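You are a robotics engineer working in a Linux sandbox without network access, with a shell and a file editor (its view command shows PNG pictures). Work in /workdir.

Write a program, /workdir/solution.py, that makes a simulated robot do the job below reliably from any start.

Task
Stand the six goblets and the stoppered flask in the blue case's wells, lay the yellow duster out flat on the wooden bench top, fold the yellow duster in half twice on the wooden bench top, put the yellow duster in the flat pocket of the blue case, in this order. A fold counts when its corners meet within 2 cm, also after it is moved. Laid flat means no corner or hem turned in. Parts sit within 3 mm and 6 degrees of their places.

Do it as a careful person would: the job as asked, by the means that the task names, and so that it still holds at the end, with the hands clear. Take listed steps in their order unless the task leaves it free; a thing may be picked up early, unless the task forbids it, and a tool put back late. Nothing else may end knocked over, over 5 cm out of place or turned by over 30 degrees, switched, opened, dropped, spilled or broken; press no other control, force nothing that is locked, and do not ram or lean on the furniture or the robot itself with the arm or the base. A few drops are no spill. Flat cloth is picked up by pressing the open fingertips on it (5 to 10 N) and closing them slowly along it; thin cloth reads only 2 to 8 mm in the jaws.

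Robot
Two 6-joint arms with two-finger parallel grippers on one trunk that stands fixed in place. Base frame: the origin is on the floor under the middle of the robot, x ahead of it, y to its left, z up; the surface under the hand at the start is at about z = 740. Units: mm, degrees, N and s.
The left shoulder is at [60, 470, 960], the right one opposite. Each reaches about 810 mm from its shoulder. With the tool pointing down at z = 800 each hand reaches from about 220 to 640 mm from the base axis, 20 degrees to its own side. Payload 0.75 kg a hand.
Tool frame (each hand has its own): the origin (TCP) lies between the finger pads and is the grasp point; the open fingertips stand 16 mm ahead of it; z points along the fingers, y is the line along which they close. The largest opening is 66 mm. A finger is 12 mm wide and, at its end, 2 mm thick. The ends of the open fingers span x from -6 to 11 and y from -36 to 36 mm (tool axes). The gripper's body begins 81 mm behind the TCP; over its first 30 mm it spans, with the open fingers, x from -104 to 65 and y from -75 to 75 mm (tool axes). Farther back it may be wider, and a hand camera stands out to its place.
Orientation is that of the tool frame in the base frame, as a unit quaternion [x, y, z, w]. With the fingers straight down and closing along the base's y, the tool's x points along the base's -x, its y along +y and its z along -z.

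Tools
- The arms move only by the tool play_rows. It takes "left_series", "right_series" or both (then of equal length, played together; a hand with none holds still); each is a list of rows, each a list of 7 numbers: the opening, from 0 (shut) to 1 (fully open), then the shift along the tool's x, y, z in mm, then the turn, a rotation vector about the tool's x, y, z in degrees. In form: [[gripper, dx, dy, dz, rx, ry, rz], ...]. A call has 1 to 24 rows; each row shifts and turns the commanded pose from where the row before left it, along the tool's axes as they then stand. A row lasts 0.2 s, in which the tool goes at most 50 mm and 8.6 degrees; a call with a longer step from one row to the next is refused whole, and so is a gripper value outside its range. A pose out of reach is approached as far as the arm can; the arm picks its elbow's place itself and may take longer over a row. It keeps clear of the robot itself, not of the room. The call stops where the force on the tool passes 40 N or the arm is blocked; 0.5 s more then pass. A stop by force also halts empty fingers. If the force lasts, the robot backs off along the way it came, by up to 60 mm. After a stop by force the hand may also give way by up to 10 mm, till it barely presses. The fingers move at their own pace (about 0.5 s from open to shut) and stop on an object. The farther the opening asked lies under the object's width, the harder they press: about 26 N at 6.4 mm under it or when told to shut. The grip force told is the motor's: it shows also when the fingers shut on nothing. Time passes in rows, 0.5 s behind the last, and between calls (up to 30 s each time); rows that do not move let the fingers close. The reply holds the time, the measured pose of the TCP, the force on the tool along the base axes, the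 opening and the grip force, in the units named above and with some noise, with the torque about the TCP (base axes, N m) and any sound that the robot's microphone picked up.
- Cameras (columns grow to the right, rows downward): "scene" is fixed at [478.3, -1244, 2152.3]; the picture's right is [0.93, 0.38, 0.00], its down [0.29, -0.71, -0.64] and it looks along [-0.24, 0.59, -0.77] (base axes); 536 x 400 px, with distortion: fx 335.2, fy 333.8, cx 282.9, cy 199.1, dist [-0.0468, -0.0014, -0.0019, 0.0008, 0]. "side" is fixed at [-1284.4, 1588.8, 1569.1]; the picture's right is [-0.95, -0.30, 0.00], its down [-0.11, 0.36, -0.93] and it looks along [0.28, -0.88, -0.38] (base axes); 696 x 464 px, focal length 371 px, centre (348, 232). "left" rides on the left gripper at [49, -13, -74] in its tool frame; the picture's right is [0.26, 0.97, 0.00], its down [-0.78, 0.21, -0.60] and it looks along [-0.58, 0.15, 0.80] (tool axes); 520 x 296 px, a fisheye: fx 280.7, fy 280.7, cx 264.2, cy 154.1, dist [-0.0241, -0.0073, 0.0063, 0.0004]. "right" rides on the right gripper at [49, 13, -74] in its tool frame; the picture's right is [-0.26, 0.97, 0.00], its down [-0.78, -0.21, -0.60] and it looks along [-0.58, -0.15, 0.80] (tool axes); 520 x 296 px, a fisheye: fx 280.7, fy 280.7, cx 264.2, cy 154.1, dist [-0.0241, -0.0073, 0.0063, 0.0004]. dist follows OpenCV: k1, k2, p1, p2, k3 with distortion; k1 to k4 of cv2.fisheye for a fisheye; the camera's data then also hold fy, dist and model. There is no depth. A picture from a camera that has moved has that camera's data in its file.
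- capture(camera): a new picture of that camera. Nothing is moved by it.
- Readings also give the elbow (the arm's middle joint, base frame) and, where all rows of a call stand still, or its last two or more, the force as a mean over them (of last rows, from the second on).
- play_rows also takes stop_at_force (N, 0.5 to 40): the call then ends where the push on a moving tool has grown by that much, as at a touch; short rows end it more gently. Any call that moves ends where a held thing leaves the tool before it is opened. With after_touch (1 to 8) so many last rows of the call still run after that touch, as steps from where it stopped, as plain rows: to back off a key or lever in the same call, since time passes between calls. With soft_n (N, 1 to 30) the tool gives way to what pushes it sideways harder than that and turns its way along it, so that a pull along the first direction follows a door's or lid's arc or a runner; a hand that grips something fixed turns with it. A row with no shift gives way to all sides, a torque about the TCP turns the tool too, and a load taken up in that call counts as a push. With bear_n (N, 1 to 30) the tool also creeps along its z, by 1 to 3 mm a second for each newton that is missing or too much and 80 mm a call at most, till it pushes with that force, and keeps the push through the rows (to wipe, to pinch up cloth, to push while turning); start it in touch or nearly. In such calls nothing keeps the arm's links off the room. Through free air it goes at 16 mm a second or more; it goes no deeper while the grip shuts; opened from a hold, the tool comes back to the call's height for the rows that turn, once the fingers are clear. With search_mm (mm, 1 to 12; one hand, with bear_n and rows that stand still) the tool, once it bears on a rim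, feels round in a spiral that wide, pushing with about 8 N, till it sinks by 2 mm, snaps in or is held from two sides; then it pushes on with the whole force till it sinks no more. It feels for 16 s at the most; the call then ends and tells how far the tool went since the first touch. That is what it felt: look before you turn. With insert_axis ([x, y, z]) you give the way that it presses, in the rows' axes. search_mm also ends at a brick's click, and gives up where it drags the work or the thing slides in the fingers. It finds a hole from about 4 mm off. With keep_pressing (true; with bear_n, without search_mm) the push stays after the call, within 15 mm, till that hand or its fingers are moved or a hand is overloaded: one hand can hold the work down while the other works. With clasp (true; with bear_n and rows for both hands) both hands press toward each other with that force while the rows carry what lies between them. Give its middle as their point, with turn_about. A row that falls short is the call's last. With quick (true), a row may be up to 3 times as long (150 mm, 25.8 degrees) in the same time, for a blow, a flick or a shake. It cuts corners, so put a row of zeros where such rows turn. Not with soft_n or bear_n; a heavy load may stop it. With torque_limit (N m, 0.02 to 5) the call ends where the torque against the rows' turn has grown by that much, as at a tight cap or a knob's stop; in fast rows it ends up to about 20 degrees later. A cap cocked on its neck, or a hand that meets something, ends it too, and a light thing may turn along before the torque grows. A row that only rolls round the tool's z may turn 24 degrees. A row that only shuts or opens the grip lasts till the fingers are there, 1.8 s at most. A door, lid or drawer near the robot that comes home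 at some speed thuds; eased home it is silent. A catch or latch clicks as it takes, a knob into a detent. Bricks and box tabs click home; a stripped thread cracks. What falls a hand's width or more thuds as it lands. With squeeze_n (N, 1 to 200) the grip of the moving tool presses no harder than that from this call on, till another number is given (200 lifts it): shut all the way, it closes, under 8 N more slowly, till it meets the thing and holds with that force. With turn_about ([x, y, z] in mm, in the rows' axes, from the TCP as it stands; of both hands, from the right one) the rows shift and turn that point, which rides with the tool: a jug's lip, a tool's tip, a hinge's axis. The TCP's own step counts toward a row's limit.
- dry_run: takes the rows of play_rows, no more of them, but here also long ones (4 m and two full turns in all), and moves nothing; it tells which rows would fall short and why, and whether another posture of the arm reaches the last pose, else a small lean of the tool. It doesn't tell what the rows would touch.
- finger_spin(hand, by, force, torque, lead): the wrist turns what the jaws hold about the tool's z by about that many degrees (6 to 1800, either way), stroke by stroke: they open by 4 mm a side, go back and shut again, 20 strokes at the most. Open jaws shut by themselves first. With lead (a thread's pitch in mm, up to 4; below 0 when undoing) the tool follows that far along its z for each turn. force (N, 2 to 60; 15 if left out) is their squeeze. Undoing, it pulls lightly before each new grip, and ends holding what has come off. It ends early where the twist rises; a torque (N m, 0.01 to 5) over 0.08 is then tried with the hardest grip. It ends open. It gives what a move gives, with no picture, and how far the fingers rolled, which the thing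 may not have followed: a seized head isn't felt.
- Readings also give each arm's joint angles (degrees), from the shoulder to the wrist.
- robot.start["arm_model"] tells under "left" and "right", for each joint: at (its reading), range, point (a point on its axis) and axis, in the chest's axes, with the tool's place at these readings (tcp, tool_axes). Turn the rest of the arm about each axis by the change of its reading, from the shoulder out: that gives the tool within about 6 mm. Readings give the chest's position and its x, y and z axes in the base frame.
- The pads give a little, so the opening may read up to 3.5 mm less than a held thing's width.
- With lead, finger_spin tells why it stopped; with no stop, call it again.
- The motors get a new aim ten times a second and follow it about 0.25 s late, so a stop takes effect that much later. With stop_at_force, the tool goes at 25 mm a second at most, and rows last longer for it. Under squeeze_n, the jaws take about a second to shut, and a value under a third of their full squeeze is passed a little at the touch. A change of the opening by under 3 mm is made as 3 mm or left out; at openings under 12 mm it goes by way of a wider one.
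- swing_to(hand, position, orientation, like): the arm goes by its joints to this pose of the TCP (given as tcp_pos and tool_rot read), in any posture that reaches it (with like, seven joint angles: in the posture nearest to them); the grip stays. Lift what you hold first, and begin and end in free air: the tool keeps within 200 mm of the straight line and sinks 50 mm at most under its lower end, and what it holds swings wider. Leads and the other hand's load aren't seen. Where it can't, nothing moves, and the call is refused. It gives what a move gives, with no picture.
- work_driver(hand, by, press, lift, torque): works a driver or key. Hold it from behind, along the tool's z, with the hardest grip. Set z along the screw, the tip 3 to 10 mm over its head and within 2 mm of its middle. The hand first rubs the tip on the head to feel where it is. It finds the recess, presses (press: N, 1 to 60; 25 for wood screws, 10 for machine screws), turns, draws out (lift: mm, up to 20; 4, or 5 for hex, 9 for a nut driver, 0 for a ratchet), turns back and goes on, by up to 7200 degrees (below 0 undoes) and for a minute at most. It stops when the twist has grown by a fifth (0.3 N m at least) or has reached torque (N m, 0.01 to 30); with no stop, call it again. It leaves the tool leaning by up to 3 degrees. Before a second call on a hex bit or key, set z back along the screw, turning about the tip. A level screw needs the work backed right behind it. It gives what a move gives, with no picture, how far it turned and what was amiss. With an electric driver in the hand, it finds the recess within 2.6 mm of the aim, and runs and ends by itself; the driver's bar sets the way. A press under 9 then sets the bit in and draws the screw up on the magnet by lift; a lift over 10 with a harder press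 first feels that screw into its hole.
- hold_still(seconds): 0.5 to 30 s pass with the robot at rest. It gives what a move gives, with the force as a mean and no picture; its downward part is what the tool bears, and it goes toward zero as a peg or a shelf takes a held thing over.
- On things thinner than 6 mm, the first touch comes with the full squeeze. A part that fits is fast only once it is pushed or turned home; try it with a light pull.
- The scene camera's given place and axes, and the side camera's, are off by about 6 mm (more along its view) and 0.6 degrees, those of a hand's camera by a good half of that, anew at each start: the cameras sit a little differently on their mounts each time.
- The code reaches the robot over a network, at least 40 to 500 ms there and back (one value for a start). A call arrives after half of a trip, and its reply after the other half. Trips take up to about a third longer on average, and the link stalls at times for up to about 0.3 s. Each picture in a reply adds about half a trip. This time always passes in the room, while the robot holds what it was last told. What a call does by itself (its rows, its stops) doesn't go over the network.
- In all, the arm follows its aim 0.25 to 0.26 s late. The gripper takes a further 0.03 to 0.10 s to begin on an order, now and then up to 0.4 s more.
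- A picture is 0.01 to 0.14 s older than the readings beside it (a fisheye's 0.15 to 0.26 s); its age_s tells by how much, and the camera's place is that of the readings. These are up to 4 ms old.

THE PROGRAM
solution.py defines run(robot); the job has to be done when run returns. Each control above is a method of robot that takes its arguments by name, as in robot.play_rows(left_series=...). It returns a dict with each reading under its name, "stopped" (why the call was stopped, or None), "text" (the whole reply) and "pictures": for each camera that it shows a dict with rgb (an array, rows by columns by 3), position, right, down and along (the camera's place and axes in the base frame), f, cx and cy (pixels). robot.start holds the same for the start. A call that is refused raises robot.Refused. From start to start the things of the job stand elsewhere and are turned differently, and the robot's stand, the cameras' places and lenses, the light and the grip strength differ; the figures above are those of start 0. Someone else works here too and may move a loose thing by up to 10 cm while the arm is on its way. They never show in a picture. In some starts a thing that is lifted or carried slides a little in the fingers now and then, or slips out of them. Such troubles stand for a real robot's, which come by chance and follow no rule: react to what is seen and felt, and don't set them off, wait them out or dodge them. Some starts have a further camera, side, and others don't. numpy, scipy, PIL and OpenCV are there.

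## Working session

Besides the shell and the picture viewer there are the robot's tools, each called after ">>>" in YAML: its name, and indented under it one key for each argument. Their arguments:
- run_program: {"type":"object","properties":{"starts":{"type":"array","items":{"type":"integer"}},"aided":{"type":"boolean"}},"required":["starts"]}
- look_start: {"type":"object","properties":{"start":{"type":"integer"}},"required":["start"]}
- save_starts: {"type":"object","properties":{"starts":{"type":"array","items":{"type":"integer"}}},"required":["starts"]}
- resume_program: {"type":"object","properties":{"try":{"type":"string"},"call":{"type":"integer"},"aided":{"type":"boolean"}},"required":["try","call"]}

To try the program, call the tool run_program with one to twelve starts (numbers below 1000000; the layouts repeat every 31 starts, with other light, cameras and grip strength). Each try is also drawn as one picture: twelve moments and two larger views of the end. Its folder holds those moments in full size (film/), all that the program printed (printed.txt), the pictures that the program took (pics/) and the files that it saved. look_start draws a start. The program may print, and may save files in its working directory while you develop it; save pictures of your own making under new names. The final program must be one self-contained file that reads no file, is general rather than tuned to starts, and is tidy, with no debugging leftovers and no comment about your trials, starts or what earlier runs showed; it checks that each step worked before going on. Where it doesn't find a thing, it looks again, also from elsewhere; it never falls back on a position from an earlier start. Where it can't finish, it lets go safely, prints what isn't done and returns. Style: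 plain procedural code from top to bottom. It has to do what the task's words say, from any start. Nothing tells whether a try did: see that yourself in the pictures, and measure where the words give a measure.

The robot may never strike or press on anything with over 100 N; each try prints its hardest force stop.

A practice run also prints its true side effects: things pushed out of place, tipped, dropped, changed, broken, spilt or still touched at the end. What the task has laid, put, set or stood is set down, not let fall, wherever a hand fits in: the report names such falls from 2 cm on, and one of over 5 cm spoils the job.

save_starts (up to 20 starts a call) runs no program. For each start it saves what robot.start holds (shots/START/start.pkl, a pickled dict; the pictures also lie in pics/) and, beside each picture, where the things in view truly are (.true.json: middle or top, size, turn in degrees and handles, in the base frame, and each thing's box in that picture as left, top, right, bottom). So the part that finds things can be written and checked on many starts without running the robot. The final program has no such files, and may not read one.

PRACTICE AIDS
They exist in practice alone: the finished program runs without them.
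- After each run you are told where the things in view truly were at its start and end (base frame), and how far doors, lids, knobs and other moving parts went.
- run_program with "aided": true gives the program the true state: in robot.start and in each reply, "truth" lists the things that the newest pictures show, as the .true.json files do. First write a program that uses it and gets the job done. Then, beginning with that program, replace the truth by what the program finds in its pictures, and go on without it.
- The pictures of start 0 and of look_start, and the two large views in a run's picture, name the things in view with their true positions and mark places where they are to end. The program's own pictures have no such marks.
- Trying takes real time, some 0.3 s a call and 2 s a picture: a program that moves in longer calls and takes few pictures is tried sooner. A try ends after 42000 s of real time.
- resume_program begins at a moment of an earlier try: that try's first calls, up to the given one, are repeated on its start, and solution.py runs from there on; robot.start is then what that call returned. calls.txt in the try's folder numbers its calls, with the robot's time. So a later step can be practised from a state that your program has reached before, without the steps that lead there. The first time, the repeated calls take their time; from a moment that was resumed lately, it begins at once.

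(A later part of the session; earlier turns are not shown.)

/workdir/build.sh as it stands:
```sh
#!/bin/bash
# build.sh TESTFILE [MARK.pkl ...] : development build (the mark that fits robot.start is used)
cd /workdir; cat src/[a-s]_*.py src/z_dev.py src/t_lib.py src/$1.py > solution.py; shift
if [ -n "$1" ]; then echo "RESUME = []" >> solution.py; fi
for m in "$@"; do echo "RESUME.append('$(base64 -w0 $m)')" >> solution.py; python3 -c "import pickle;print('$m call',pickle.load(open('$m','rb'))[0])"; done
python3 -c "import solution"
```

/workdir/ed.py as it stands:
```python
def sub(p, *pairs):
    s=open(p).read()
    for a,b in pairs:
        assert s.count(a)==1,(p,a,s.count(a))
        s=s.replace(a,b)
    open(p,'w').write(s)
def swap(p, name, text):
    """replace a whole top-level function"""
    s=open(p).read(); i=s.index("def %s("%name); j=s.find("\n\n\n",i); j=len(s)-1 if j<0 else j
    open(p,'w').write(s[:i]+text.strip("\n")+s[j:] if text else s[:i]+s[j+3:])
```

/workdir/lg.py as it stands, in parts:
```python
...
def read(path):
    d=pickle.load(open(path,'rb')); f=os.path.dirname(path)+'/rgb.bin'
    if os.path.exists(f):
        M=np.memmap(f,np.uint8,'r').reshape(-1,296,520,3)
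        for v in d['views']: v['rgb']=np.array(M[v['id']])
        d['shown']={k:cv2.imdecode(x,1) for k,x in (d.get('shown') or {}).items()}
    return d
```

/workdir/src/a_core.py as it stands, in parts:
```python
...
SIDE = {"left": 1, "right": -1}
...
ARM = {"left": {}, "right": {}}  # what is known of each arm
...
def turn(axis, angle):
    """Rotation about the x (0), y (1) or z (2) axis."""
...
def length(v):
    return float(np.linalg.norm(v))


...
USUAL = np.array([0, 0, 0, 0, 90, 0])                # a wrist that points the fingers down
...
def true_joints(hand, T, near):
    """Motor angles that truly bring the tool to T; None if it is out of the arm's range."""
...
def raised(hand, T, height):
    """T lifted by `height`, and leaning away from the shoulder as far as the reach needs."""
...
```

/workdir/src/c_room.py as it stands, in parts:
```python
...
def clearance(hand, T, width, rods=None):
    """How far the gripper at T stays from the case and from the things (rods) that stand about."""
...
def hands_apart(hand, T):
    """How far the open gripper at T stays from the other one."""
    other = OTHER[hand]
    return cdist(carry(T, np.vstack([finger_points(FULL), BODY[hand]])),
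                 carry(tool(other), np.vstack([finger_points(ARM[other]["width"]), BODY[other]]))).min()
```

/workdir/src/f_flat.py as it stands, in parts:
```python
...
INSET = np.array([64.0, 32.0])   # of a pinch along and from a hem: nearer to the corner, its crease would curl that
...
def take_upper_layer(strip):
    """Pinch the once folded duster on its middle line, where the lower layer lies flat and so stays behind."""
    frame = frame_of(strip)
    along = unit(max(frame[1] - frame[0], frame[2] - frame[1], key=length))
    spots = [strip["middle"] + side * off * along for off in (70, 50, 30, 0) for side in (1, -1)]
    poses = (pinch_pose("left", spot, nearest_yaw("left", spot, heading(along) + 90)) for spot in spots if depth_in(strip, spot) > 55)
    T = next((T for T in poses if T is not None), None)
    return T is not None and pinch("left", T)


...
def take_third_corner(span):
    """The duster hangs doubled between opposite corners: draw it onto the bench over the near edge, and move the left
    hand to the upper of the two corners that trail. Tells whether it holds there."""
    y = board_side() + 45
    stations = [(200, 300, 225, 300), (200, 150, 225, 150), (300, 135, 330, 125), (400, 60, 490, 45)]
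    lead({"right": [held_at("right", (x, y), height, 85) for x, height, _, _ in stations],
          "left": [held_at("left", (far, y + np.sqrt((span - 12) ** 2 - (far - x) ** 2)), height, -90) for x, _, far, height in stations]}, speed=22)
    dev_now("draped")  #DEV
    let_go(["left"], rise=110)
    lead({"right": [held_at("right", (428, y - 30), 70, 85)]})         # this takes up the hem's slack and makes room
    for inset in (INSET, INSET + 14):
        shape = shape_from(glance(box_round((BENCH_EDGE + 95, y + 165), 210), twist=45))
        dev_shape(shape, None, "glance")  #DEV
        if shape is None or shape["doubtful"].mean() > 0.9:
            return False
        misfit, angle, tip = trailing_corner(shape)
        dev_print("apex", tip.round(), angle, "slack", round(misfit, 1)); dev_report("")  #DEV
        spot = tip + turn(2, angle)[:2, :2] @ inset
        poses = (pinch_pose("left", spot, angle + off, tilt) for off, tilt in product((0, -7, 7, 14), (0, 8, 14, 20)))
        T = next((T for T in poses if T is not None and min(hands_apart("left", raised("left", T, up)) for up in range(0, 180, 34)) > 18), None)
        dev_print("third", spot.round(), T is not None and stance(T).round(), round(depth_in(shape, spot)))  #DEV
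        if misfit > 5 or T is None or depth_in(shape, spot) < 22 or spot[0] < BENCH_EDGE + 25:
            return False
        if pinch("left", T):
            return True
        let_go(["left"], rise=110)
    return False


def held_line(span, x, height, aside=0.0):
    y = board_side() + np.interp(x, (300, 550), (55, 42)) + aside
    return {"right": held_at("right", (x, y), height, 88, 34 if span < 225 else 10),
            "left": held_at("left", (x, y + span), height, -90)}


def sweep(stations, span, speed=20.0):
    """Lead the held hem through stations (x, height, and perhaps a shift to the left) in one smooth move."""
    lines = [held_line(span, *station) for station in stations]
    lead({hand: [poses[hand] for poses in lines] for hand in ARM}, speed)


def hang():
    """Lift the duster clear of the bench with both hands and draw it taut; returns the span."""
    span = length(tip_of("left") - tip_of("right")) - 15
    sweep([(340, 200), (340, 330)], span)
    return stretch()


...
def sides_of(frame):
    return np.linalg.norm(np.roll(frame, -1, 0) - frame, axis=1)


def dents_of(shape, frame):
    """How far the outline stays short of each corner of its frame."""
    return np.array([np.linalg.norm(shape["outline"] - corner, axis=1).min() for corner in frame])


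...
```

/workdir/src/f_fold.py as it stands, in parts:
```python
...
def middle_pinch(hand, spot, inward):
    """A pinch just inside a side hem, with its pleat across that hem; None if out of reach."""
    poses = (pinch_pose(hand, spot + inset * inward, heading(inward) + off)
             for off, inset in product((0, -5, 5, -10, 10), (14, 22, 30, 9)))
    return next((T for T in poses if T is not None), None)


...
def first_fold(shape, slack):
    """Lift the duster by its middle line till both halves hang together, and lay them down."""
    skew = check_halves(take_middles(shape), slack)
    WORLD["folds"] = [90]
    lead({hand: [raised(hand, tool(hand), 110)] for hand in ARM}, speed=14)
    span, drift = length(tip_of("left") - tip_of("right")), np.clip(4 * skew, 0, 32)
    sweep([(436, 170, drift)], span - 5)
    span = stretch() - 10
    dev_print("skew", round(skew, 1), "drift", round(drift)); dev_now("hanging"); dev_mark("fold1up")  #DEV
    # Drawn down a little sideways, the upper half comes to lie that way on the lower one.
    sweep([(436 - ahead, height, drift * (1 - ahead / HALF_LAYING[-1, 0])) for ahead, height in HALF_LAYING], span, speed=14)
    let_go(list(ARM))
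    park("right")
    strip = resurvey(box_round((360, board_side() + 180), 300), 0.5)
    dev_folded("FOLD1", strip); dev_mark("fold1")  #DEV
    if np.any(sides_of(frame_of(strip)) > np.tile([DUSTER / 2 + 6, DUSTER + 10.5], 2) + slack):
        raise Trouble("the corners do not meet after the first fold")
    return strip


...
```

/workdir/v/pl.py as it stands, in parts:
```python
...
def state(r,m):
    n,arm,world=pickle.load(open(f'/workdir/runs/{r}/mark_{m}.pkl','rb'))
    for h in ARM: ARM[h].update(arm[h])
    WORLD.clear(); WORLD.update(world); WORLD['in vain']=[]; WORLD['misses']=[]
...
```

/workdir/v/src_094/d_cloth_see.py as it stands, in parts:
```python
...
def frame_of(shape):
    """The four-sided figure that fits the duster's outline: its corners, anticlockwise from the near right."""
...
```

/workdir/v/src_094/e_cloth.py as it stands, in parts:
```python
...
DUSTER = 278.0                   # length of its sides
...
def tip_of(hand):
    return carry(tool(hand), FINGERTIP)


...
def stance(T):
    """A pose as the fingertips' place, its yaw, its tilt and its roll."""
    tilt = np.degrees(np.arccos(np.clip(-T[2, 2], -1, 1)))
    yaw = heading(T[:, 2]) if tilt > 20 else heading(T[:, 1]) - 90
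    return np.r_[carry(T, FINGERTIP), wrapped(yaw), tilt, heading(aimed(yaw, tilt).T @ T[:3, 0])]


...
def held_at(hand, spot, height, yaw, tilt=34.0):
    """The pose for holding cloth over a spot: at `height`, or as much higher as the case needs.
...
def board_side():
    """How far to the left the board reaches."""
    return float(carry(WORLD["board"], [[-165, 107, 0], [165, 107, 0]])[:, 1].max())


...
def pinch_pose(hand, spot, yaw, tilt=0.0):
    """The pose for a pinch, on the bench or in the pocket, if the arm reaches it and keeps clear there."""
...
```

```bash
cd /workdir && cat > /tmp/e5.py <<'E'
from ed import *
sub('src/f_fold.py',("(14, 22, 30, 9)))","(16 - 2 * SIDE[hand], 22, 30, 12)))"))
E
PYTHONPATH=. python3 /tmp/e5.py; cat v/dr.py | head -30; python3 v/dr.py 094 | cut -c1-200
```

```text
import glob,re,sys,numpy as np
for f in sorted(sum([glob.glob('/workdir/runs/%s*/log.txt'%a) for a in sys.argv[1:]],[])):
    L=open(f).read().splitlines()
    for i,l in enumerate(L):
        if '] draped' not in l: continue
        back=lambda key:[x for x in L[:i] if key in x][-1]
        c=np.array(eval(re.search(r'corners (\[\[.*?\]\])',l)[1])); k=c[:,2].argmax(); s=c[[(k+1)%4,(k+3)%4],:2]; s=s[np.argsort(s[:,0])]
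        cl=back('] clamp left'); st=re.search(r'left \[(.*?)\]',cl)[1].split()
        nxt=[]
        for x in L[i+1:]:
            if 'lowest' in x or 'SPREAD' in x or 'MISHAP' in x or '] FLAT' in x: nxt.append(x.split('] ')[1][:6]); break
            if '] apex' in x: nxt.append('fit'+x.split()[-1])
            if '] third' in x: nxt.append('noT' if 'False' in x else 'd'+x.split()[-1])
            if ' width' in x: nxt.append('w'+x.split()[-1])
            if '] hung' in x: nxt.append('hung')
            if '] stretch' in x: nxt=[n for n in nxt if n[0]!='s']+['s'+re.search(r'span (\d+)',x)[1]]
            if '] map view' in x: nxt.append(x.split()[-1][1:])
        print(f.split('/')[-2].replace('_start','/'),l.split()[1][:-1],'yaw/tilt/roll',' '.join(x[:-1] for x in st[3:]),'op',cl.split()[-1],'cone',back('] cone').split('cone [')[1].split('.')[0].strip(),'w',back('] clamped').split()[3],'span',re.search(r'span (\d+)',back('] stretch'))[1],'open',l.split()[4],(s-c[k,:2]).astype(int).ravel().tolist(),' '.join(nxt))
094/66 573s yaw/tilt/roll -109 160 -40 op 52 cone 49 w 1.4 span 279 open 0.43 [-125, 168, -12, 232] fit1.1 d31 w1.7 s178 hung .7 .78 .96 .97 .98 .98 .96 .98 .98 .99 .98 .99 .99 .99 .99 .99 .99 .99 SPR
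094/66 1105s yaw/tilt/roll -106 160 42 op 52 cone 36 w 1.4 span 294 open 0.49 [-115, 212, -40, 238] fit1.5 d32 w1.7 s197 hung .93 .97 FLAT o
094/66 1559s yaw/tilt/roll -110 150 -122 op 52 cone 37 w 1.8 span 275 open 0.46 [-140, 197, -12, 225] fit1.3 d31 w2.0 s194 hung .74 .76 .81 .8 .81 .79 .69 .67 .86 .97 .97 FLAT o
094/72 546s yaw/tilt/roll -80 140 -118 op 52 cone 38 w 1.5 span 256 open 0.39 [-125, 151, -36, 207] fit1.4 d31 w1.9 s191 hung .57 SPREAD
094/72 775s yaw/tilt/roll -94 140 -119 op 52 cone 63 w 1.5 span 266 open 0.42 [-119, 141, -18, 248] fit1.6 noT lowest
094/72 974s yaw/tilt/roll -122 140 -22 op 52 cone 21 w 1.5 span 282 open 0.53 [-124, 194, 8, 222] fit1.9 d30 w1.7 s169 hung .91 .97 .97 .98 FLAT o
094/72 1892s yaw/tilt/roll -110 140 -23 op 52 cone 40 w 1.5 span 271 open 0.51 [-127, 176, 1, 244] fit1.5 d30 w1.7 s163 hung .76 .85 .95 .97 .96 .96 .94 .83 .92 .85 .97 FLAT o
094/75 634s yaw/tilt/roll -83 120 11 op 36 cone 36 w 1.7 span 304 open 0.58 [-134, 170, 11, 234] fit2.2 d32 w2.0 s189 hung .8 .86 .88 .97 .97 .97 FLAT o
094/79 620s yaw/tilt/roll -85 150 -89 op 52 cone 45 w 1.6 span 242 open 0.4 [-114, 170, 19, 251] fit1.2 d27 w1.8 s165 hung .55 SPREAD
094/79 816s yaw/tilt/roll -93 150 5 op 52 cone 43 w 2.6 span 249 open 0.32 [15, 251, 104, 232] fit8.6 d22 lowest
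094/79 999s yaw/tilt/roll -125 160 -91 op 52 cone 40 w 1.9 span 234 open 0.25 [43, 245, 83, 171] fit7.1 d29 lowest
094/79 1161s yaw/tilt/roll -94 160 19 op 52 cone 51 w 1.5 span 255 open 0.45 [-100, 131, 14, 230] fit1.5 noT lowest
094/79 1318s yaw/tilt/roll -96 150 -117 op 52 cone 46 w 1.9 span 241 open 0.25 [-165, -14, -54, -56] fit12.3 d14 MISHAP
094/79 1465s yaw/tilt/roll -76 150 -124 op 52 cone 40 w 1.6 span 254 open 0.41 [-92, 146, 12, 256] fit0.9 noT lowest
094/79 1612s yaw/tilt/roll -120 160 -100 op 52 cone 51 w 1.6 span 267 open 0.33 [-92, 192, -27, 247] fit4.6 d31 w1.9 s189 hung .7 .76 .85 .89 .95 .94 .96 .96 .95 FLAT o
094/80 726s yaw/tilt/roll -123 160 -37 op 52 cone 27 w 1.9 span 239 open 0.27 [16, 232, 39, 252] fit20.7 d16 lowest
094/80 900s yaw/tilt/roll -122 150 -58 op 52 cone 31 w 1.6 span 272 open 0.52 [-119, 208, -14, 226] fit1.2 d30 w1.6 s182 hung .88 .94 .97 .98 FLAT o
094/81 503s yaw/tilt/roll -82 120 15 op 52 cone 27 w 1.7 span 280 open 0.52 [-124, 163, -6, 255] fit1.2 d32 w1.7 s146 lowest
094/81 674s yaw/tilt/roll -98 160 6 op 36 cone 40 w 1.3 span 288 open 0.31 [-26, 238, 11, 250] fit12.3 d18 lowest
094/81 861s yaw/tilt/roll -97 160 25 op 36 cone 24 w 1.7 span 277 open 0.27 [-35, 224, 14, 251] fit3.8 d32 w2.0 s178 hung .83 .93 .95 .96 FLAT o
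094/81 1165s yaw/tilt/roll -123 160 9 op 52 cone 61 w 2.0 span 215 open 0.3 [120, 202, 122, 174] fit11.0 d29 lowest
094/81 1343s yaw/tilt/roll -121 150 -53 op 52 cone 42 w 1.7 span 256 open 0.53 [-139, 173, -12, 213] fit1.5 d30 w1.7 s173 hung .88 .92 .96 FLAT o
094/81 1616s yaw/tilt/roll -122 150 -13 op 36 cone 39 w 2.0 span 248 open 0.27 [3, 216, 67, 241] fit22.8 d17 lowest
094/81 2085s yaw/tilt/roll -124 150 -41 op 52 cone 24 w 1.7 span 279 open 0.55 [-133, 183, -13, 225] fit1.6 d30 w1.7 s172 hung .76 .77 .76 .84 .84 .82 .7 .76 .8
094/82 650s yaw/tilt/roll -124 150 -101 op 52 cone 46 w 1.7 span 230 open 0.46 [-123, 172, 13, 90] fit1.3 d31 w1.9 s193 hung .78 .82 .84 .95 .95 .95 .89 .88 .88 .91 .97 FLAT o
094/84 651s yaw/tilt/roll -110 140 -119 op 52 cone 52 w 1.4 span 253 open 0.31 [-78, 116, -22, 205] fit10.0 noT lowest
094/84 818s yaw/tilt/roll -123 150 -6 op 52 cone 20 w 1.6 span 269 open 0.52 [-124, 170, 21, 218] fit1.3 d30 w1.8 s174 hung .92 .96 .97 FLAT o
094/91 1014s yaw/tilt/roll -82 140 -122 op 52 cone 43 w 1.6 span 294 open 0.38 [-105, 160, -46, 251] fit7.3 d30 lowest
094/91 1194s yaw/tilt/roll -81 140 -122 op 52 cone 34 w 1.6 span 265 open 0.43 [-119, 148, -21, 233] fit1.3 noT lowest
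094/91 1363s yaw/tilt/roll -93 150 -97 op 52 cone 38 w 1.6 span 246 open 0.41 [-123, 120, -21, 224] fit1.4 noT lowest
094/91 1532s yaw/tilt/roll -76 140 -120 op 52 cone 35 w 1.6 span 258 open 0.42 [-123, 149, -30, 225] fit1.5 noT MISHAP
094/91 1722s yaw/tilt/roll -111 160 28 op 52 cone 36 w 1.6 span 292 open 0.26 [13, 230, 77, 204] fit28.0 d16 lowest
094/91 1895s yaw/tilt/roll -109 160 -111 op 52 cone 43 w 1.6 span 286 open 0.47 [-116, 206, 49, 243] fit1.3 d31 w1.6 s189 hung .94 .96 .95 .98 .96 .91 .97 .98 FLAT o
```

```bash
cd /workdir && sed -n 11,75p src/e_cloth.py; cat > v/nt.py <<'E'
from pl import *
import glob,re
for f in sorted(glob.glob('/workdir/runs/094*/log.txt')):
    L=open(f).read().splitlines(); r=f.split('/')[-2]
    for i,l in enumerate(L):
        if '] third' in l:
            ap=[x for x in L[:i] if '] apex' in x][-1]; m=re.search(r'apex \[(.*?)\] (\S+) slack (\S+)',ap); tip=np.array([float(x) for x in m[1].split()]); angle=int(m[2])
            if float(m[3])>5: continue
            state(r,'corner'); y=board_side()+45
            spot=tip+turn(2,angle)[:2,:2]@INSET; out=[]
            for (x,dy,h,tilt) in ((428,-30,70,34),(450,-45,60,34),(428,-55,70,34),(428,-30,70,55)):
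                R=held_at('right',(x,y+dy),h,85,tilt)
                if R is None: out.append(None); continue
                ARM['right']['q']=true_joints('right',R,USUAL); ARM['right']['width']=1.5
                P=[pinch_pose('left',spot,angle+off,t) for off,t in product((0,-7,7,14),(0,8,14,20))]
                out.append((round(max([min(hands_apart('left',raised('left',T,up)) for up in range(0,180,34)) for T in P if T is not None] or [-99])),round(clearance('right',R,2)),round(stance(R)[4])))
            print(r[9:],'noT' if 'False' in l else 'ok ',(tip-(428,y-30)).round(),round(length(tip-(428,y-30))),angle,out)
E
cd v; python3 nt.py
```

```text
def tip_of(hand):
    return carry(tool(hand), FINGERTIP)


def nearest_yaw(hand, spot, pleat):
    """Of the two yaws that make a pleat along `pleat`, the one that twists the wrist less."""
    ahead = bearing(hand, spot)
    return ahead + wrapped(2 * (pleat - ahead)) / 2


def tool_at(tip, yaw, tilt, roll=0.0):
    R = aimed(yaw, tilt) @ turn(2, roll)
    return pose(np.asarray(tip) - R @ FINGERTIP, R)


def rolled(T, angle):
    return None if T is None else T @ pose((0, 0, 0), turn(2, angle))


def stance(T):
    """A pose as the fingertips' place, its yaw, its tilt and its roll."""
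    tilt = np.degrees(np.arccos(np.clip(-T[2, 2], -1, 1)))
    yaw = heading(T[:, 2]) if tilt > 20 else heading(T[:, 1]) - 90
    return np.r_[carry(T, FINGERTIP), wrapped(yaw), tilt, heading(aimed(yaw, tilt).T @ T[:3, 0])]


def wheel(A, B):
    """Poses from A to B with the fingertips going straight, while yaw, tilt and roll each change evenly."""
    return [tool_at(s[:3], *s[3:]) for s in np.linspace(stance(A), stance(B), 25)[1:]]


def tips_at(hand, spot, height, yaw, tilt=0.0):
    """The pose with the fingertips `height` over a spot of the bench, tilted as far as the reach needs."""
    for t in np.arange(tilt, 91, 2.0):
        T = tool_at((spot[0], spot[1], BENCH + height), yaw, t)
        if reachable(hand, T) and reachable(hand, shifted(T, 8 * toward(bearing(hand, spot)))):
            return T
    return None


def leaning(hand, spot, height, yaw):
    """As tips_at, but leaning away from the shoulder whatever the yaw."""
    ahead = bearing(hand, spot)
    for lean in np.arange(0, 91, 2.0):
        T = tool_at((spot[0], spot[1], BENCH + height), ahead, lean, ahead - yaw)
        if reachable(hand, T) and reachable(hand, shifted(T, 8 * toward(ahead))):
            return T
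    return None


def held_at(hand, spot, height, yaw, tilt=34.0):
    """The pose for holding cloth over a spot: at `height`, or as much higher as the case needs.

    The right hand is tilted by at least `tilt`, which keeps its bracket from the left hand."""
    ahead = bearing(hand, spot)
    if hand == "right":
        slack = np.interp(length(np.asarray(spot) - shoulder(hand)[:2]), (660, 750), (28, 3)) * np.interp(height, (420, 600), (1, 0))
        yaw = np.clip(yaw, ahead - slack, ahead + slack)
    for more in range(0, 150, 5):
        T = tips_at(hand, spot, height + more, yaw, tilt) if hand == "right" else leaning(hand, spot, height + more, yaw)
        if T is not None and clearance(hand, T, 0) > 9:
            return T
    return None

Traceback (most recent call last):
  File "/workdir/v/nt.py", line 1, in <module>
    from pl import *
  File "/workdir/v/pl.py", line 2, in <module>
    from prof import *
  File "/workdir/v/prof.py", line 2, in <module>
    from solution import *
  File "/workdir/solution.py", line 5, in <module>
    from scipy.ndimage import gaussian_filter1d, maximum_filter1d
  File "/workdir/v/nt.py", line 7, in <module>
    ap=[x for x in L[:i] if '] apex' in x][-1]; m=re.search(r'apex \[(.*?)\] (\S+) slack (\S+)',ap); tip=np.array([float(x) for x in m[1].split()]); angle=int(m[2])
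                                                                                                         ^^
NameError: name 'np' is not defined. Did you mean: 'ap'?
```

```bash
cd /workdir/v && mv nt.py third.py && rm -f __pycache__/nt.*; python3 third.py
```

```text
66 ok  [-157.  128.] 202 -42 [(27, 37, 34), (52, 19, 34), (48, 26, 34), (77, 15, 55)]
66 ok  [-158.  175.] 236 -51 [(49, 37, 34), (72, 19, 34), (69, 26, 34), (97, 15, 55)]
66 ok  [-170.  159.] 233 -51 [(44, 37, 34), (68, 19, 34), (62, 26, 34), (85, 15, 55)]
72 ok  [-149.  119.] 191 -45 [(19, 34, 34), (43, 17, 34), (37, 26, 34), (62, 15, 55)]
72 noT [-148.   98.] 178 -39 [(9, 34, 34), (32, 17, 34), (25, 26, 34), (53, 15, 55)]
72 ok  [-163.  142.] 217 -48 [(41, 34, 34), (67, 17, 34), (61, 26, 34), (83, 15, 55)]
72 ok  [-149.  126.] 195 -39 [(27, 34, 34), (51, 17, 34), (49, 26, 34), (81, 15, 55)]
75 ok  [-165.  125.] 207 -36 [(39, 35, 34), (65, 18, 34), (57, 26, 34), (86, 15, 55)]
79 ok  [-150.  120.] 192 -45 [(20, 33, 34), (44, 16, 34), (38, 26, 34), (63, 15, 55)]
79 noT [-140.  100.] 172 -33 [(12, 33, 34), (31, 16, 34), (36, 26, 34), (64, 15, 55)]
79 noT [-136.   95.] 166 -36 [(5, 33, 34), (22, 16, 34), (25, 26, 34), (56, 15, 55)]
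79 ok  [-126.  156.] 201 -54 [(29, 33, 34), (51, 16, 34), (49, 26, 34), (81, 15, 55)]
80 ok  [-156.  158.] 222 -51 [(35, 34, 34), (58, 16, 34), (54, 26, 34), (80, 15, 55)]
81 ok  [-153.  104.] 185 -33 [(20, 33, 34), (44, 17, 34), (40, 26, 34), (66, 15, 55)]
81 ok  [-88. 183.] 203 -63 [(38, 33, 34), (53, 17, 34), (62, 26, 34), (95, 15, 55)]
81 ok  [-164.  150.] 222 -48 [(48, 33, 34), (74, 17, 34), (68, 26, 34), (88, 15, 55)]
81 ok  [-164.  136.] 213 -42 [(42, 33, 34), (67, 17, 34), (61, 26, 34), (84, 15, 55)]
82 ok  [-163.  140.] 215 -54 [(38, 34, 34), (63, 17, 34), (54, 26, 34), (77, 15, 55)]
84 ok  [-167.  141.] 218 -45 [(45, 34, 34), (71, 17, 34), (64, 26, 34), (84, 15, 55)]
91 noT [-146.  112.] 184 -42 [(15, 34, 34), (38, 17, 34), (32, 26, 34), (59, 15, 55)]
91 noT [-153.   91.] 178 -39 [(10, 34, 34), (33, 17, 34), (24, 26, 34), (45, 15, 55)]
91 noT [-148.  106.] 182 -42 [(13, 34, 34), (36, 17, 34), (28, 26, 34), (53, 15, 55)]
91 ok  [-148.  166.] 222 -54 [(47, 34, 34), (71, 17, 34), (68, 26, 34), (91, 15, 55)]
```

```bash
cd /workdir && sed -n 85,102p src/e_cloth.py; sed -n 157,249p src/e_cloth.py; cat > v/third2.py <<'E'
from pl import *
for r in ('094_start66','094_start91','094_start79'):
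    state(r,'corner'); print(r,round(board_side()),end=' ')
    for span in (115,125,135,145,160):
        o=[]
        for h in (200,330):
            P=held_line(span,340,h); ARM['right']['q']=true_joints('right',P['right'],USUAL); ARM['right']['width']=1.5
            o.append(round(hands_apart('left',P['left'])))
        print(span,o,end=' ')
    print()
E
cd v; python3 third2.py
```

```text
def lead(tracks, speed=20.0, **options):
    """Lead the hands through their lists of poses in one smooth move, and check that they keep their hold."""
    paths, poses = {hand: [] for hand in tracks}, {hand: tool(hand) for hand in tracks}
    holders = [hand for hand in ARM if holds_cloth(hand)]
    for goals in zip(*tracks.values()):
        goals = dict(zip(tracks, goals))
        if any(T is None or true_joints(hand, T, USUAL) is None for hand, T in goals.items()):
            raise Trouble("the duster is out of reach")
        n = max(len(line(poses[hand], T, speed)) for hand, T in goals.items())
        for hand, T in goals.items():
            q = paths[hand][-1] if paths[hand] else ARM[hand]["q"]
            paths[hand] += (joint_path(hand, line(poses[hand], T, n=n), q)
                            or list(np.linspace(q, true_joints(hand, T, q), n + 1)[1:]))
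        poses = goals
    why = follow(paths, **options)
    if holders and (why or not all(map(holds_cloth, holders))):
        raise Trouble(why or "the duster slipped out")

def drag(spot, shift, swivel=0.0, opening=56.0, across=False, back=0.0):
    """Press the left fingertips on the cloth and draw it along the bench, turning it by `swivel`, and then `back` from the robot."""
    yaw = nearest_yaw("left", spot, (90 if across else heading(shift)) - swivel / 2)
    T, end = pinch_pose("left", spot, yaw), pinch_pose("left", spot + shift, yaw + swivel)
    if T is None or end is None:
        return False
    if go("left", raised("left", T, 45), grip=opening) or move("left", T, speed=14):
        raise Trouble("the way to the duster is not free")
    press = downward(T, 3)
    trace("left", [T] * 5 + line(T, end, n=int(min(max(length(shift) / 10, abs(swivel) / 4) + 1, 17))), rest=1, **press)
    dev_print("drag", np.round(spot), np.round(shift), round(swivel), "miss", gap(tool("left"), end).round(1), ARM["left"]["force"])  #DEV
    miss = gap(end, tool("left")) * (1, 1, 0, 0, 0, 1)
    if length(miss[:2]) > 5:
        trace("left", line(tool("left"), nudged(tool("left"), 0.7 * miss), n=3), rest=1, **press)
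        dev_print(" then", gap(tool("left"), end).round(1), ARM["left"]["force"])  #DEV
    if back:
        trace("left", line(tool("left"), shifted(tool("left"), (back, 0, 0)), n=int(back / 10) + 1), rest=1, **press)
    move("left", raised("left", tool("left"), 45), speed=16)
    anchor("left")
    return True


def slide(shape, shift, swivel):
    """Shift and turn the flat duster, pulling it where it follows by itself."""
    middle, way = shape["middle"], unit(shift)
    aside = np.clip(107 ** 2 * np.radians(swivel) / max(length(shift), 1), -85, 85) * np.array([way[1], -way[0]])
    for ahead, share in product((135, 110, 85, 65, 45, 25, 0), (1, 0.6, 0.2)):
        arm = ahead * way + share * aside
        moved = shift + turn(2, swivel)[:2, :2] @ arm - arm
        if (depth_in(shape, middle + arm) > 36 and min(0, moved[0]) + (middle + arm)[0] > BENCH_EDGE + 25
                and drag(middle + arm, moved, swivel)):
            return


def stretch():
    """Draw the left hand outward till the cloth between the hands is taut; returns the span."""
    for _ in range(3):
        before = tip_of("left")
        outward = unit((before - tip_of("right")) * [1, 1, 0])
        play({"left": still_rows("left", 16)}, bear_n=2, insert_axis=(tool("left")[:3, :3].T @ outward).tolist())
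        dev_print("stretch", (tip_of("left") - before).round(1), "span", round(length(tip_of("left") - tip_of("right"))), [(ARM[h]["width"], ARM[h]["force"]) for h in ARM])  #DEV
        if length(tip_of("left") - before) < 25:
            break
    span = length(tip_of("left") - tip_of("right"))
    lead({"left": [shifted(tool("left"), -12 * outward)]})
    anchor("left")
    return span


def clamp(hand):
    ARM[hand]["grip"] = 0.0
    play({hand: [[width / FULL, 0, 0, 0, 0, 0, 0] for width in (54, 42, 30, 18, 6, 0, 0) if width < ARM[hand]["width"]]})
    return holds_cloth(hand)


def free_middle():
    """The middle of the free part of the bench."""
    return np.array([420.0, board_side() + 225])


def point_down(hand):
    """Bring a hand, however its wrist is turned, to its own side of the free bench with the fingers slanting down."""
    spot = (320, board_side() + 30) if hand == "right" else (350, board_side() + 330)
    goal = held_at(hand, spot, 400, -90 * SIDE[hand])
    for _ in range(3):
        anchor(hand)
        if not follow({hand: joint_path(hand, wheel(tool(hand), goal)) or joint_line(hand, true_joints(hand, goal, USUAL))}):
            return


def withdraw(hand):
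    """Open a hand wherever it is, and take it up and aside."""
    set_grip(hand, 40 if tip_of(hand)[2] < RIM + 30 else FULL)
    if tool(hand)[2, 2] > 0:
        point_down(hand)
    elif tip_of(hand)[2] < 950:
        go(hand, raised(hand, tool(hand), 960 - tip_of(hand)[2]))
    park(hand)


def put_duster_down():
    """Whichever hand holds the duster lowers it onto the bench; both hands go clear."""
    holder = next((hand for hand in ARM if holds_cloth(hand)), "left")
    withdraw(OTHER[holder])
    x, y, z = tip_of(holder)
    if holds_cloth(holder) and (z > BENCH + 45 or y < board_side() or x < BENCH_EDGE + 30):
        if z < BENCH + 330:
            go(holder, raised(holder, tool(holder), BENCH + 330 - z))
        point_down(holder)
        stations = ((360, 250, 360), (420, 240, 200), (520, 220, 40)) if holder == "left" else ((290, 100, 360), (320, 90, 180), (370, 60, 50))
        for x, y, height in stations:
            go(holder, held_at(holder, (x, board_side() + y), height, -75 * SIDE[holder]))
    withdraw(holder)
094_start66 52 115 [2, 1] 125 [3, 1] 135 [3, 8] 145 [4, 18] 160 [11, 33] 
094_start91 -2 115 [2, 2] 125 [3, 3] 135 [3, 3] 145 [4, 4] 160 [11, 11] 
094_start79 42 115 [2, 2] 125 [3, 1] 135 [3, 2] 145 [4, 7] 160 [11, 22] 
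```

```bash
cd /workdir && awk '/ 476s\] SPREAD/,/858s\] MISHAP/' runs/094_start91/log.txt | grep "lowest\|clamp\|width\|pinch" | sed 's/\.0\b//g; s/, /,/g' | cut -c1-190; echo; awk '/ 1339s\] SPREAD/,/1744s\] MISHAP/' runs/094_start72/log.txt | grep "opened\|clamp\|width\|pinch" | sed 's/\.0\b//g; s/, /,/g' | cut -c1-190
```

```text
[245 488s] pinch left [623. 255. 744.] yaw -1 tilt 6 down [ 2.2 -0.1 -1.2 -0.2 -0.6  0.3] [-14.6   6.    8.6]
[248 498s]  width 2.1
[261 522s] lowest right [ 413.   91. 1144.] views 5 hang 225 angle 105 ('c1','err',array([-2., 1., 4.]),'others',array([ -4., 29.,157.,163.]))
[261 522s] clamp right [ 403.   92. 1170.  109.  150.    3.] cost -52.8 of -53 opening 66
[266 536s] clamped 1.8 span 204 corners in tool [[16,-1,-10],[-39,13,-4]]
[318 627s] lowest left [ 395.   57. 1187.] views 5 hang 244 angle 94 ('c3','err',array([41.,89., 7.]),'others',array([ -7., 48.,241.,261.]))
[318 627s] clamp left [ 396.   41. 1210. -102.  150.  -10.] cost -58.2 of -58.2 opening 66
[323 640s] clamped 1.8 span 233 corners in tool [[97,-11,30],[95,-2,97]]
[373 728s] lowest right [ 425.   79. 1172.] views 5 hang 269 angle 97 ('c1','err',array([-2.,-0., 3.]),'others',array([ -3., 15.,144.,168.]))
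[373 728s] clamp right [ 419.   82. 1199.  107.  140.   14.] cost -50.6 of -60 opening 66
[378 742s] clamped 2.1 span 247 corners in tool [[17,-4,-10],[-18,18,-17]]
[430 833s] lowest left [ 373.   37. 1174.] views 5 hang 252 angle 125 ('c3','err',array([  3.,101., -6.]),'others',array([  6., 57.,240.,277.]))
[430 833s] clamp left [ 372.   28. 1200.  -95.  150.   15.] cost -68.1 of -68.1 opening 66
[435 852s] clamped 2.1 span 220 corners in tool [[97,-19,35],[96,-15,96]]

[668 1348s] pinch left [362. 480. 744.] yaw 0 tilt 0 down [ 0.6 -0.5  0.9 -0.1  0.2  0.2] [-2.   0.8 11.3]
[671 1359s]  width 2.1
[678 1378s] opened area 19792 sides [86,219,139,188] dents [6,0,39,31] open 0.26 corners [[411,194,741],[460,283,741],[467,311,743],[395,193,741]] APART [16,29]
[682 1386s] pinch left [420. 318. 744.] yaw 33 tilt 0 down [ 0.8 -0.7  0.8 -0.  -0.2  0. ] [-0.7  0.8 10.2]
[685 1396s]  width 3.4
[698 1418s] clamp right [ 365.   63. 1227.  100.  150.    2.] cost -72.4 of -72.4 opening 66
[703 1437s] clamped 2.3 span 142 corners in tool [[13,1,-9],[15,0,-12]]
[755 1524s] clamp left [ 419.   34. 1214. -101.  150.  -50.] cost -57.5 of -57.5 opening 66
[760 1541s] clamped 2.1 span 217 corners in tool [[88,24,29],[85,45,44]]
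[810 1625s] clamp right [ 415.  101. 1213.  108.  130.   13.] cost -43.2 of -58.3 opening 66
[815 1638s] clamped 2.1 span 237 corners in tool [[15,-1,-2],[17,-1,-6]]
[867 1725s] clamp left [ 399.  -39. 1213. -106.  150.   23.] cost -44.3 of -44.3 opening 66
[872 1738s] clamped 1.5 span 207 corners in tool [[-28,27,-12],[-128,19,-26]]
```

```bash
cd /workdir && cat > /tmp/e6.py <<'E'
from ed import *
sub('src/f_flat.py',
("""held_at("right", (428, y - 30), 70, 85)]})         # this""","""held_at("right", (428, y - 30), 70, 85, 48)]})     # this"""),
("""    y = board_side() + np.interp(x, (300, 550), (55, 42)) + aside
    return {"right": held_at("right", (x, y), height, 88, 34 if span < 225 else 10),
""","""    \"\"\"The poses of both hands `span` apart; the nearer they are, the more the right one leans out of the way.\"\"\"
    y = board_side() + np.interp(x, (300, 550), (55, 42)) + aside
    return {"right": held_at("right", (x, y), height, 88, np.interp(span, (125, 165), (58, 34)) if span < 225 else 10),
"""),
("""    span = length(tip_of("left") - tip_of("right")) - 15
    sweep([(340, 200)""","""    span = max(length(tip_of("left") - tip_of("right")) - 15, 135)
    sweep([(340, 200)"""))
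E
PYTHONPATH=. python3 /tmp/e6.py; ./build.sh t_full; (cd v; python3 third2.py); python3 - <<'E'
import glob,re
rows=[]
for r in sorted(glob.glob('runs/0[7-9]*')):
    try: L=open(r+'/log.txt').read().splitlines()
    except: continue
    for i,l in enumerate(L):
        if '] FOLD1' in l and 'APART' in l:
            g=lambda s:(eval(re.search(r'sides (\[.*?\])',s)[1]),eval(re.search(r'dents (\[.*?\])',s)[1]),max(eval(re.search(r'APART (\[.*\])',s)[1]) or [99]))
            s,d,a=g(l); nx=[x for x in L[i+1:] if '] FOLD' in x or '] PACKED' in x][:2]
            t=''
            if nx and 'FOLD2' in nx[0]:
                s2,d2,a2=g(nx[0]); t=' F2 %d/%d'%(a2,max(max(abs(x-139) for x in s2),max(d2)))
                if len(nx)>1 and 'PACKED' in nx[1]: t+=' P %d'%g(nx[1])[2]
            ok=max(s[0],s[2])<=145 and max(s[1],s[3])<=288.5
            if ok or a<=16: rows.append((a,'ok' if ok else 'REJ',s,d,t))
for r in sorted(rows): print(*r)
E
```

```text
094_start66 52 115 [31, 31] 125 [41, 41] 135 [35, 35] 145 [29, 29] 160 [19, 30] 
094_start91 -2 115 [31, 31] 125 [41, 41] 135 [35, 35] 145 [29, 29] 160 [19, 19] 
094_start79 42 115 [31, 31] 125 [41, 41] 135 [35, 35] 145 [29, 29] 160 [19, 25] 
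4 ok [138, 277, 136, 279] [1, 4, 6, 2]  F2 19/10
4 ok [142, 276, 121, 283] [3, 6, 4, 8]  F2 10/9 P 10
4 ok [142, 279, 140, 280] [0, 7, 6, 3]  F2 8/4 P 9
5 ok [134, 281, 140, 279] [1, 10, 7, 3]  F2 33/15 P 23
6 ok [139, 281, 141, 283] [1, 8, 3, 3]  F2 13/6 P 8
6 ok [139, 282, 144, 282] [1, 3, 6, 4]  F2 10/9 P 16
7 ok [139, 281, 133, 280] [3, 1, 8, 5]  F2 16/9 P 22
7 ok [140, 280, 140, 278] [1, 9, 5, 2]  F2 15/12 P 13
8 ok [140, 286, 142, 280] [0, 11, 4, 2]  F2 18/8 P 12
9 REJ [143, 289, 143, 276] [3, 9, 8, 1] 
9 ok [140, 280, 144, 276] [2, 9, 4, 2]  F2 11/4 P 9
9 ok [140, 284, 139, 280] [5, 6, 5, 3]  F2 9/5 P 9
10 ok [139, 285, 143, 280] [1, 7, 4, 3]  F2 13/5 P 14
10 ok [140, 283, 141, 279] [3, 11, 6, 2]  F2 19/8 P 13
10 ok [145, 286, 132, 276] [12, 5, 7, 9]  F2 9/9 P 14
11 REJ [140, 290, 134, 270] [3, 14, 9, 11]  F2 25/11 P 16
11 ok [129, 288, 135, 280] [3, 8, 6, 16]  F2 38/18
11 ok [139, 284, 143, 280] [1, 9, 5, 1]  F2 13/7 P 16
11 ok [140, 282, 139, 278] [5, 9, 5, 1] 
11 ok [144, 284, 141, 278] [2, 5, 9, 1]  F2 9/4 P 12
12 ok [137, 288, 143, 278] [1, 12, 7, 2]  F2 14/6 P 12
12 ok [141, 287, 142, 282] [1, 11, 6, 3]  F2 24/12
14 ok [138, 284, 145, 279] [6, 7, 9, 3]  F2 13/6 P 17
15 REJ [138, 289, 137, 276] [4, 8, 8, 13] 
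15 REJ [142, 289, 141, 279] [1, 6, 11, 4]  F2 14/9 P 12
15 ok [137, 285, 138, 282] [4, 11, 6, 2]  F2 16/8 P 25
16 REJ [140, 293, 140, 279] [4, 9, 12, 7] 
16 ok [140, 285, 143, 273] [1, 11, 7, 5]  F2 23/11 P 25
17 ok [134, 287, 142, 283] [5, 14, 6, 4]  F2 20/6 P 23
33 ok [140, 288, 142, 278] [6, 18, 5, 3]  F2 33/11
```

```bash
cd /workdir && grep -n "clock" src/*.py | grep -v "^src/t_"; grep -n "def take_readings" -A14 src/a_core.py; cat src/t_set.py; cat > /tmp/e7.py <<'E'
from ed import *
sub('src/f_fold.py',
("""    if np.any(sides_of(frame_of(strip)) > np.tile([DUSTER / 2 + 6, DUSTER + 10.5], 2) + slack):
""","""    frame = frame_of(strip)
    if max(*(sides_of(frame) - np.tile([DUSTER / 2 + 6, DUSTER + 11.5], 2)), *(dents_of(strip, frame)[1:3] - 13)) > slack:
"""))
E
PYTHONPATH=. python3 /tmp/e7.py; ./build.sh t_set
```

```text
src/d_cloth_see.py:56:    """Points 1 mm apart round a patch of the map, anticlockwise."""
src/d_cloth_see.py:93:    """The four-sided figure that fits the duster's outline: its corners, anticlockwise from the near right."""
src/z_dev.py:13:        DEV["truth"] = robot.start.get("truth"); DEV["clock"] = robot.start.get("clock")
src/z_dev.py:22:            DEV["clock"] = r.get("clock", DEV.get("clock"))
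src/z_dev.py:29:    DEV["lines"].append("[%d %.0fs] " % (DEV["n"], DEV.get("clock") or 0) + " ".join(str(x) for x in a))
src/z_dev.py:32:    if (DEV.get("clock") or 0) > DEV.get("until", 1e9):
src/z_dev.py:33:        DEV.pop("until"); raise SystemError("dev clock")
256:def take_readings(reply):
257-    for hand, arm in ARM.items():
258-        told = np.array(reply[hand + "_joint angles"])[[0, 1, 3, 4, 5, 6]]
259-        q = joints_for(hand, read_pose(reply, hand), told)
260-        arm["q"] = q if q is not None and np.abs(q - told).max() < 1.0 else told
261-        arm["width"] = reply[hand + "_grip_width"]
262-        arm["torque"] = np.array(reply[hand + "_torque"])  #DEV
263-        arm["force"] = np.array(reply.get(hand + "_mean force", reply[hand + "_contact_force"]))
264-    return reply
265-
266-
267-def wake_up(robot):
268-    WORLD.clear()
269-    WORLD.update({"robot": robot, "misses": [], "seated": [], "in vain": [], "daring": 0})
270-    take_readings(robot.start)
def main(robot):
    if not dev_resume(robot):
        wake_up(robot)
        park("left"); calibrate("right"); dev_mark("calr")
    stand_set()
```

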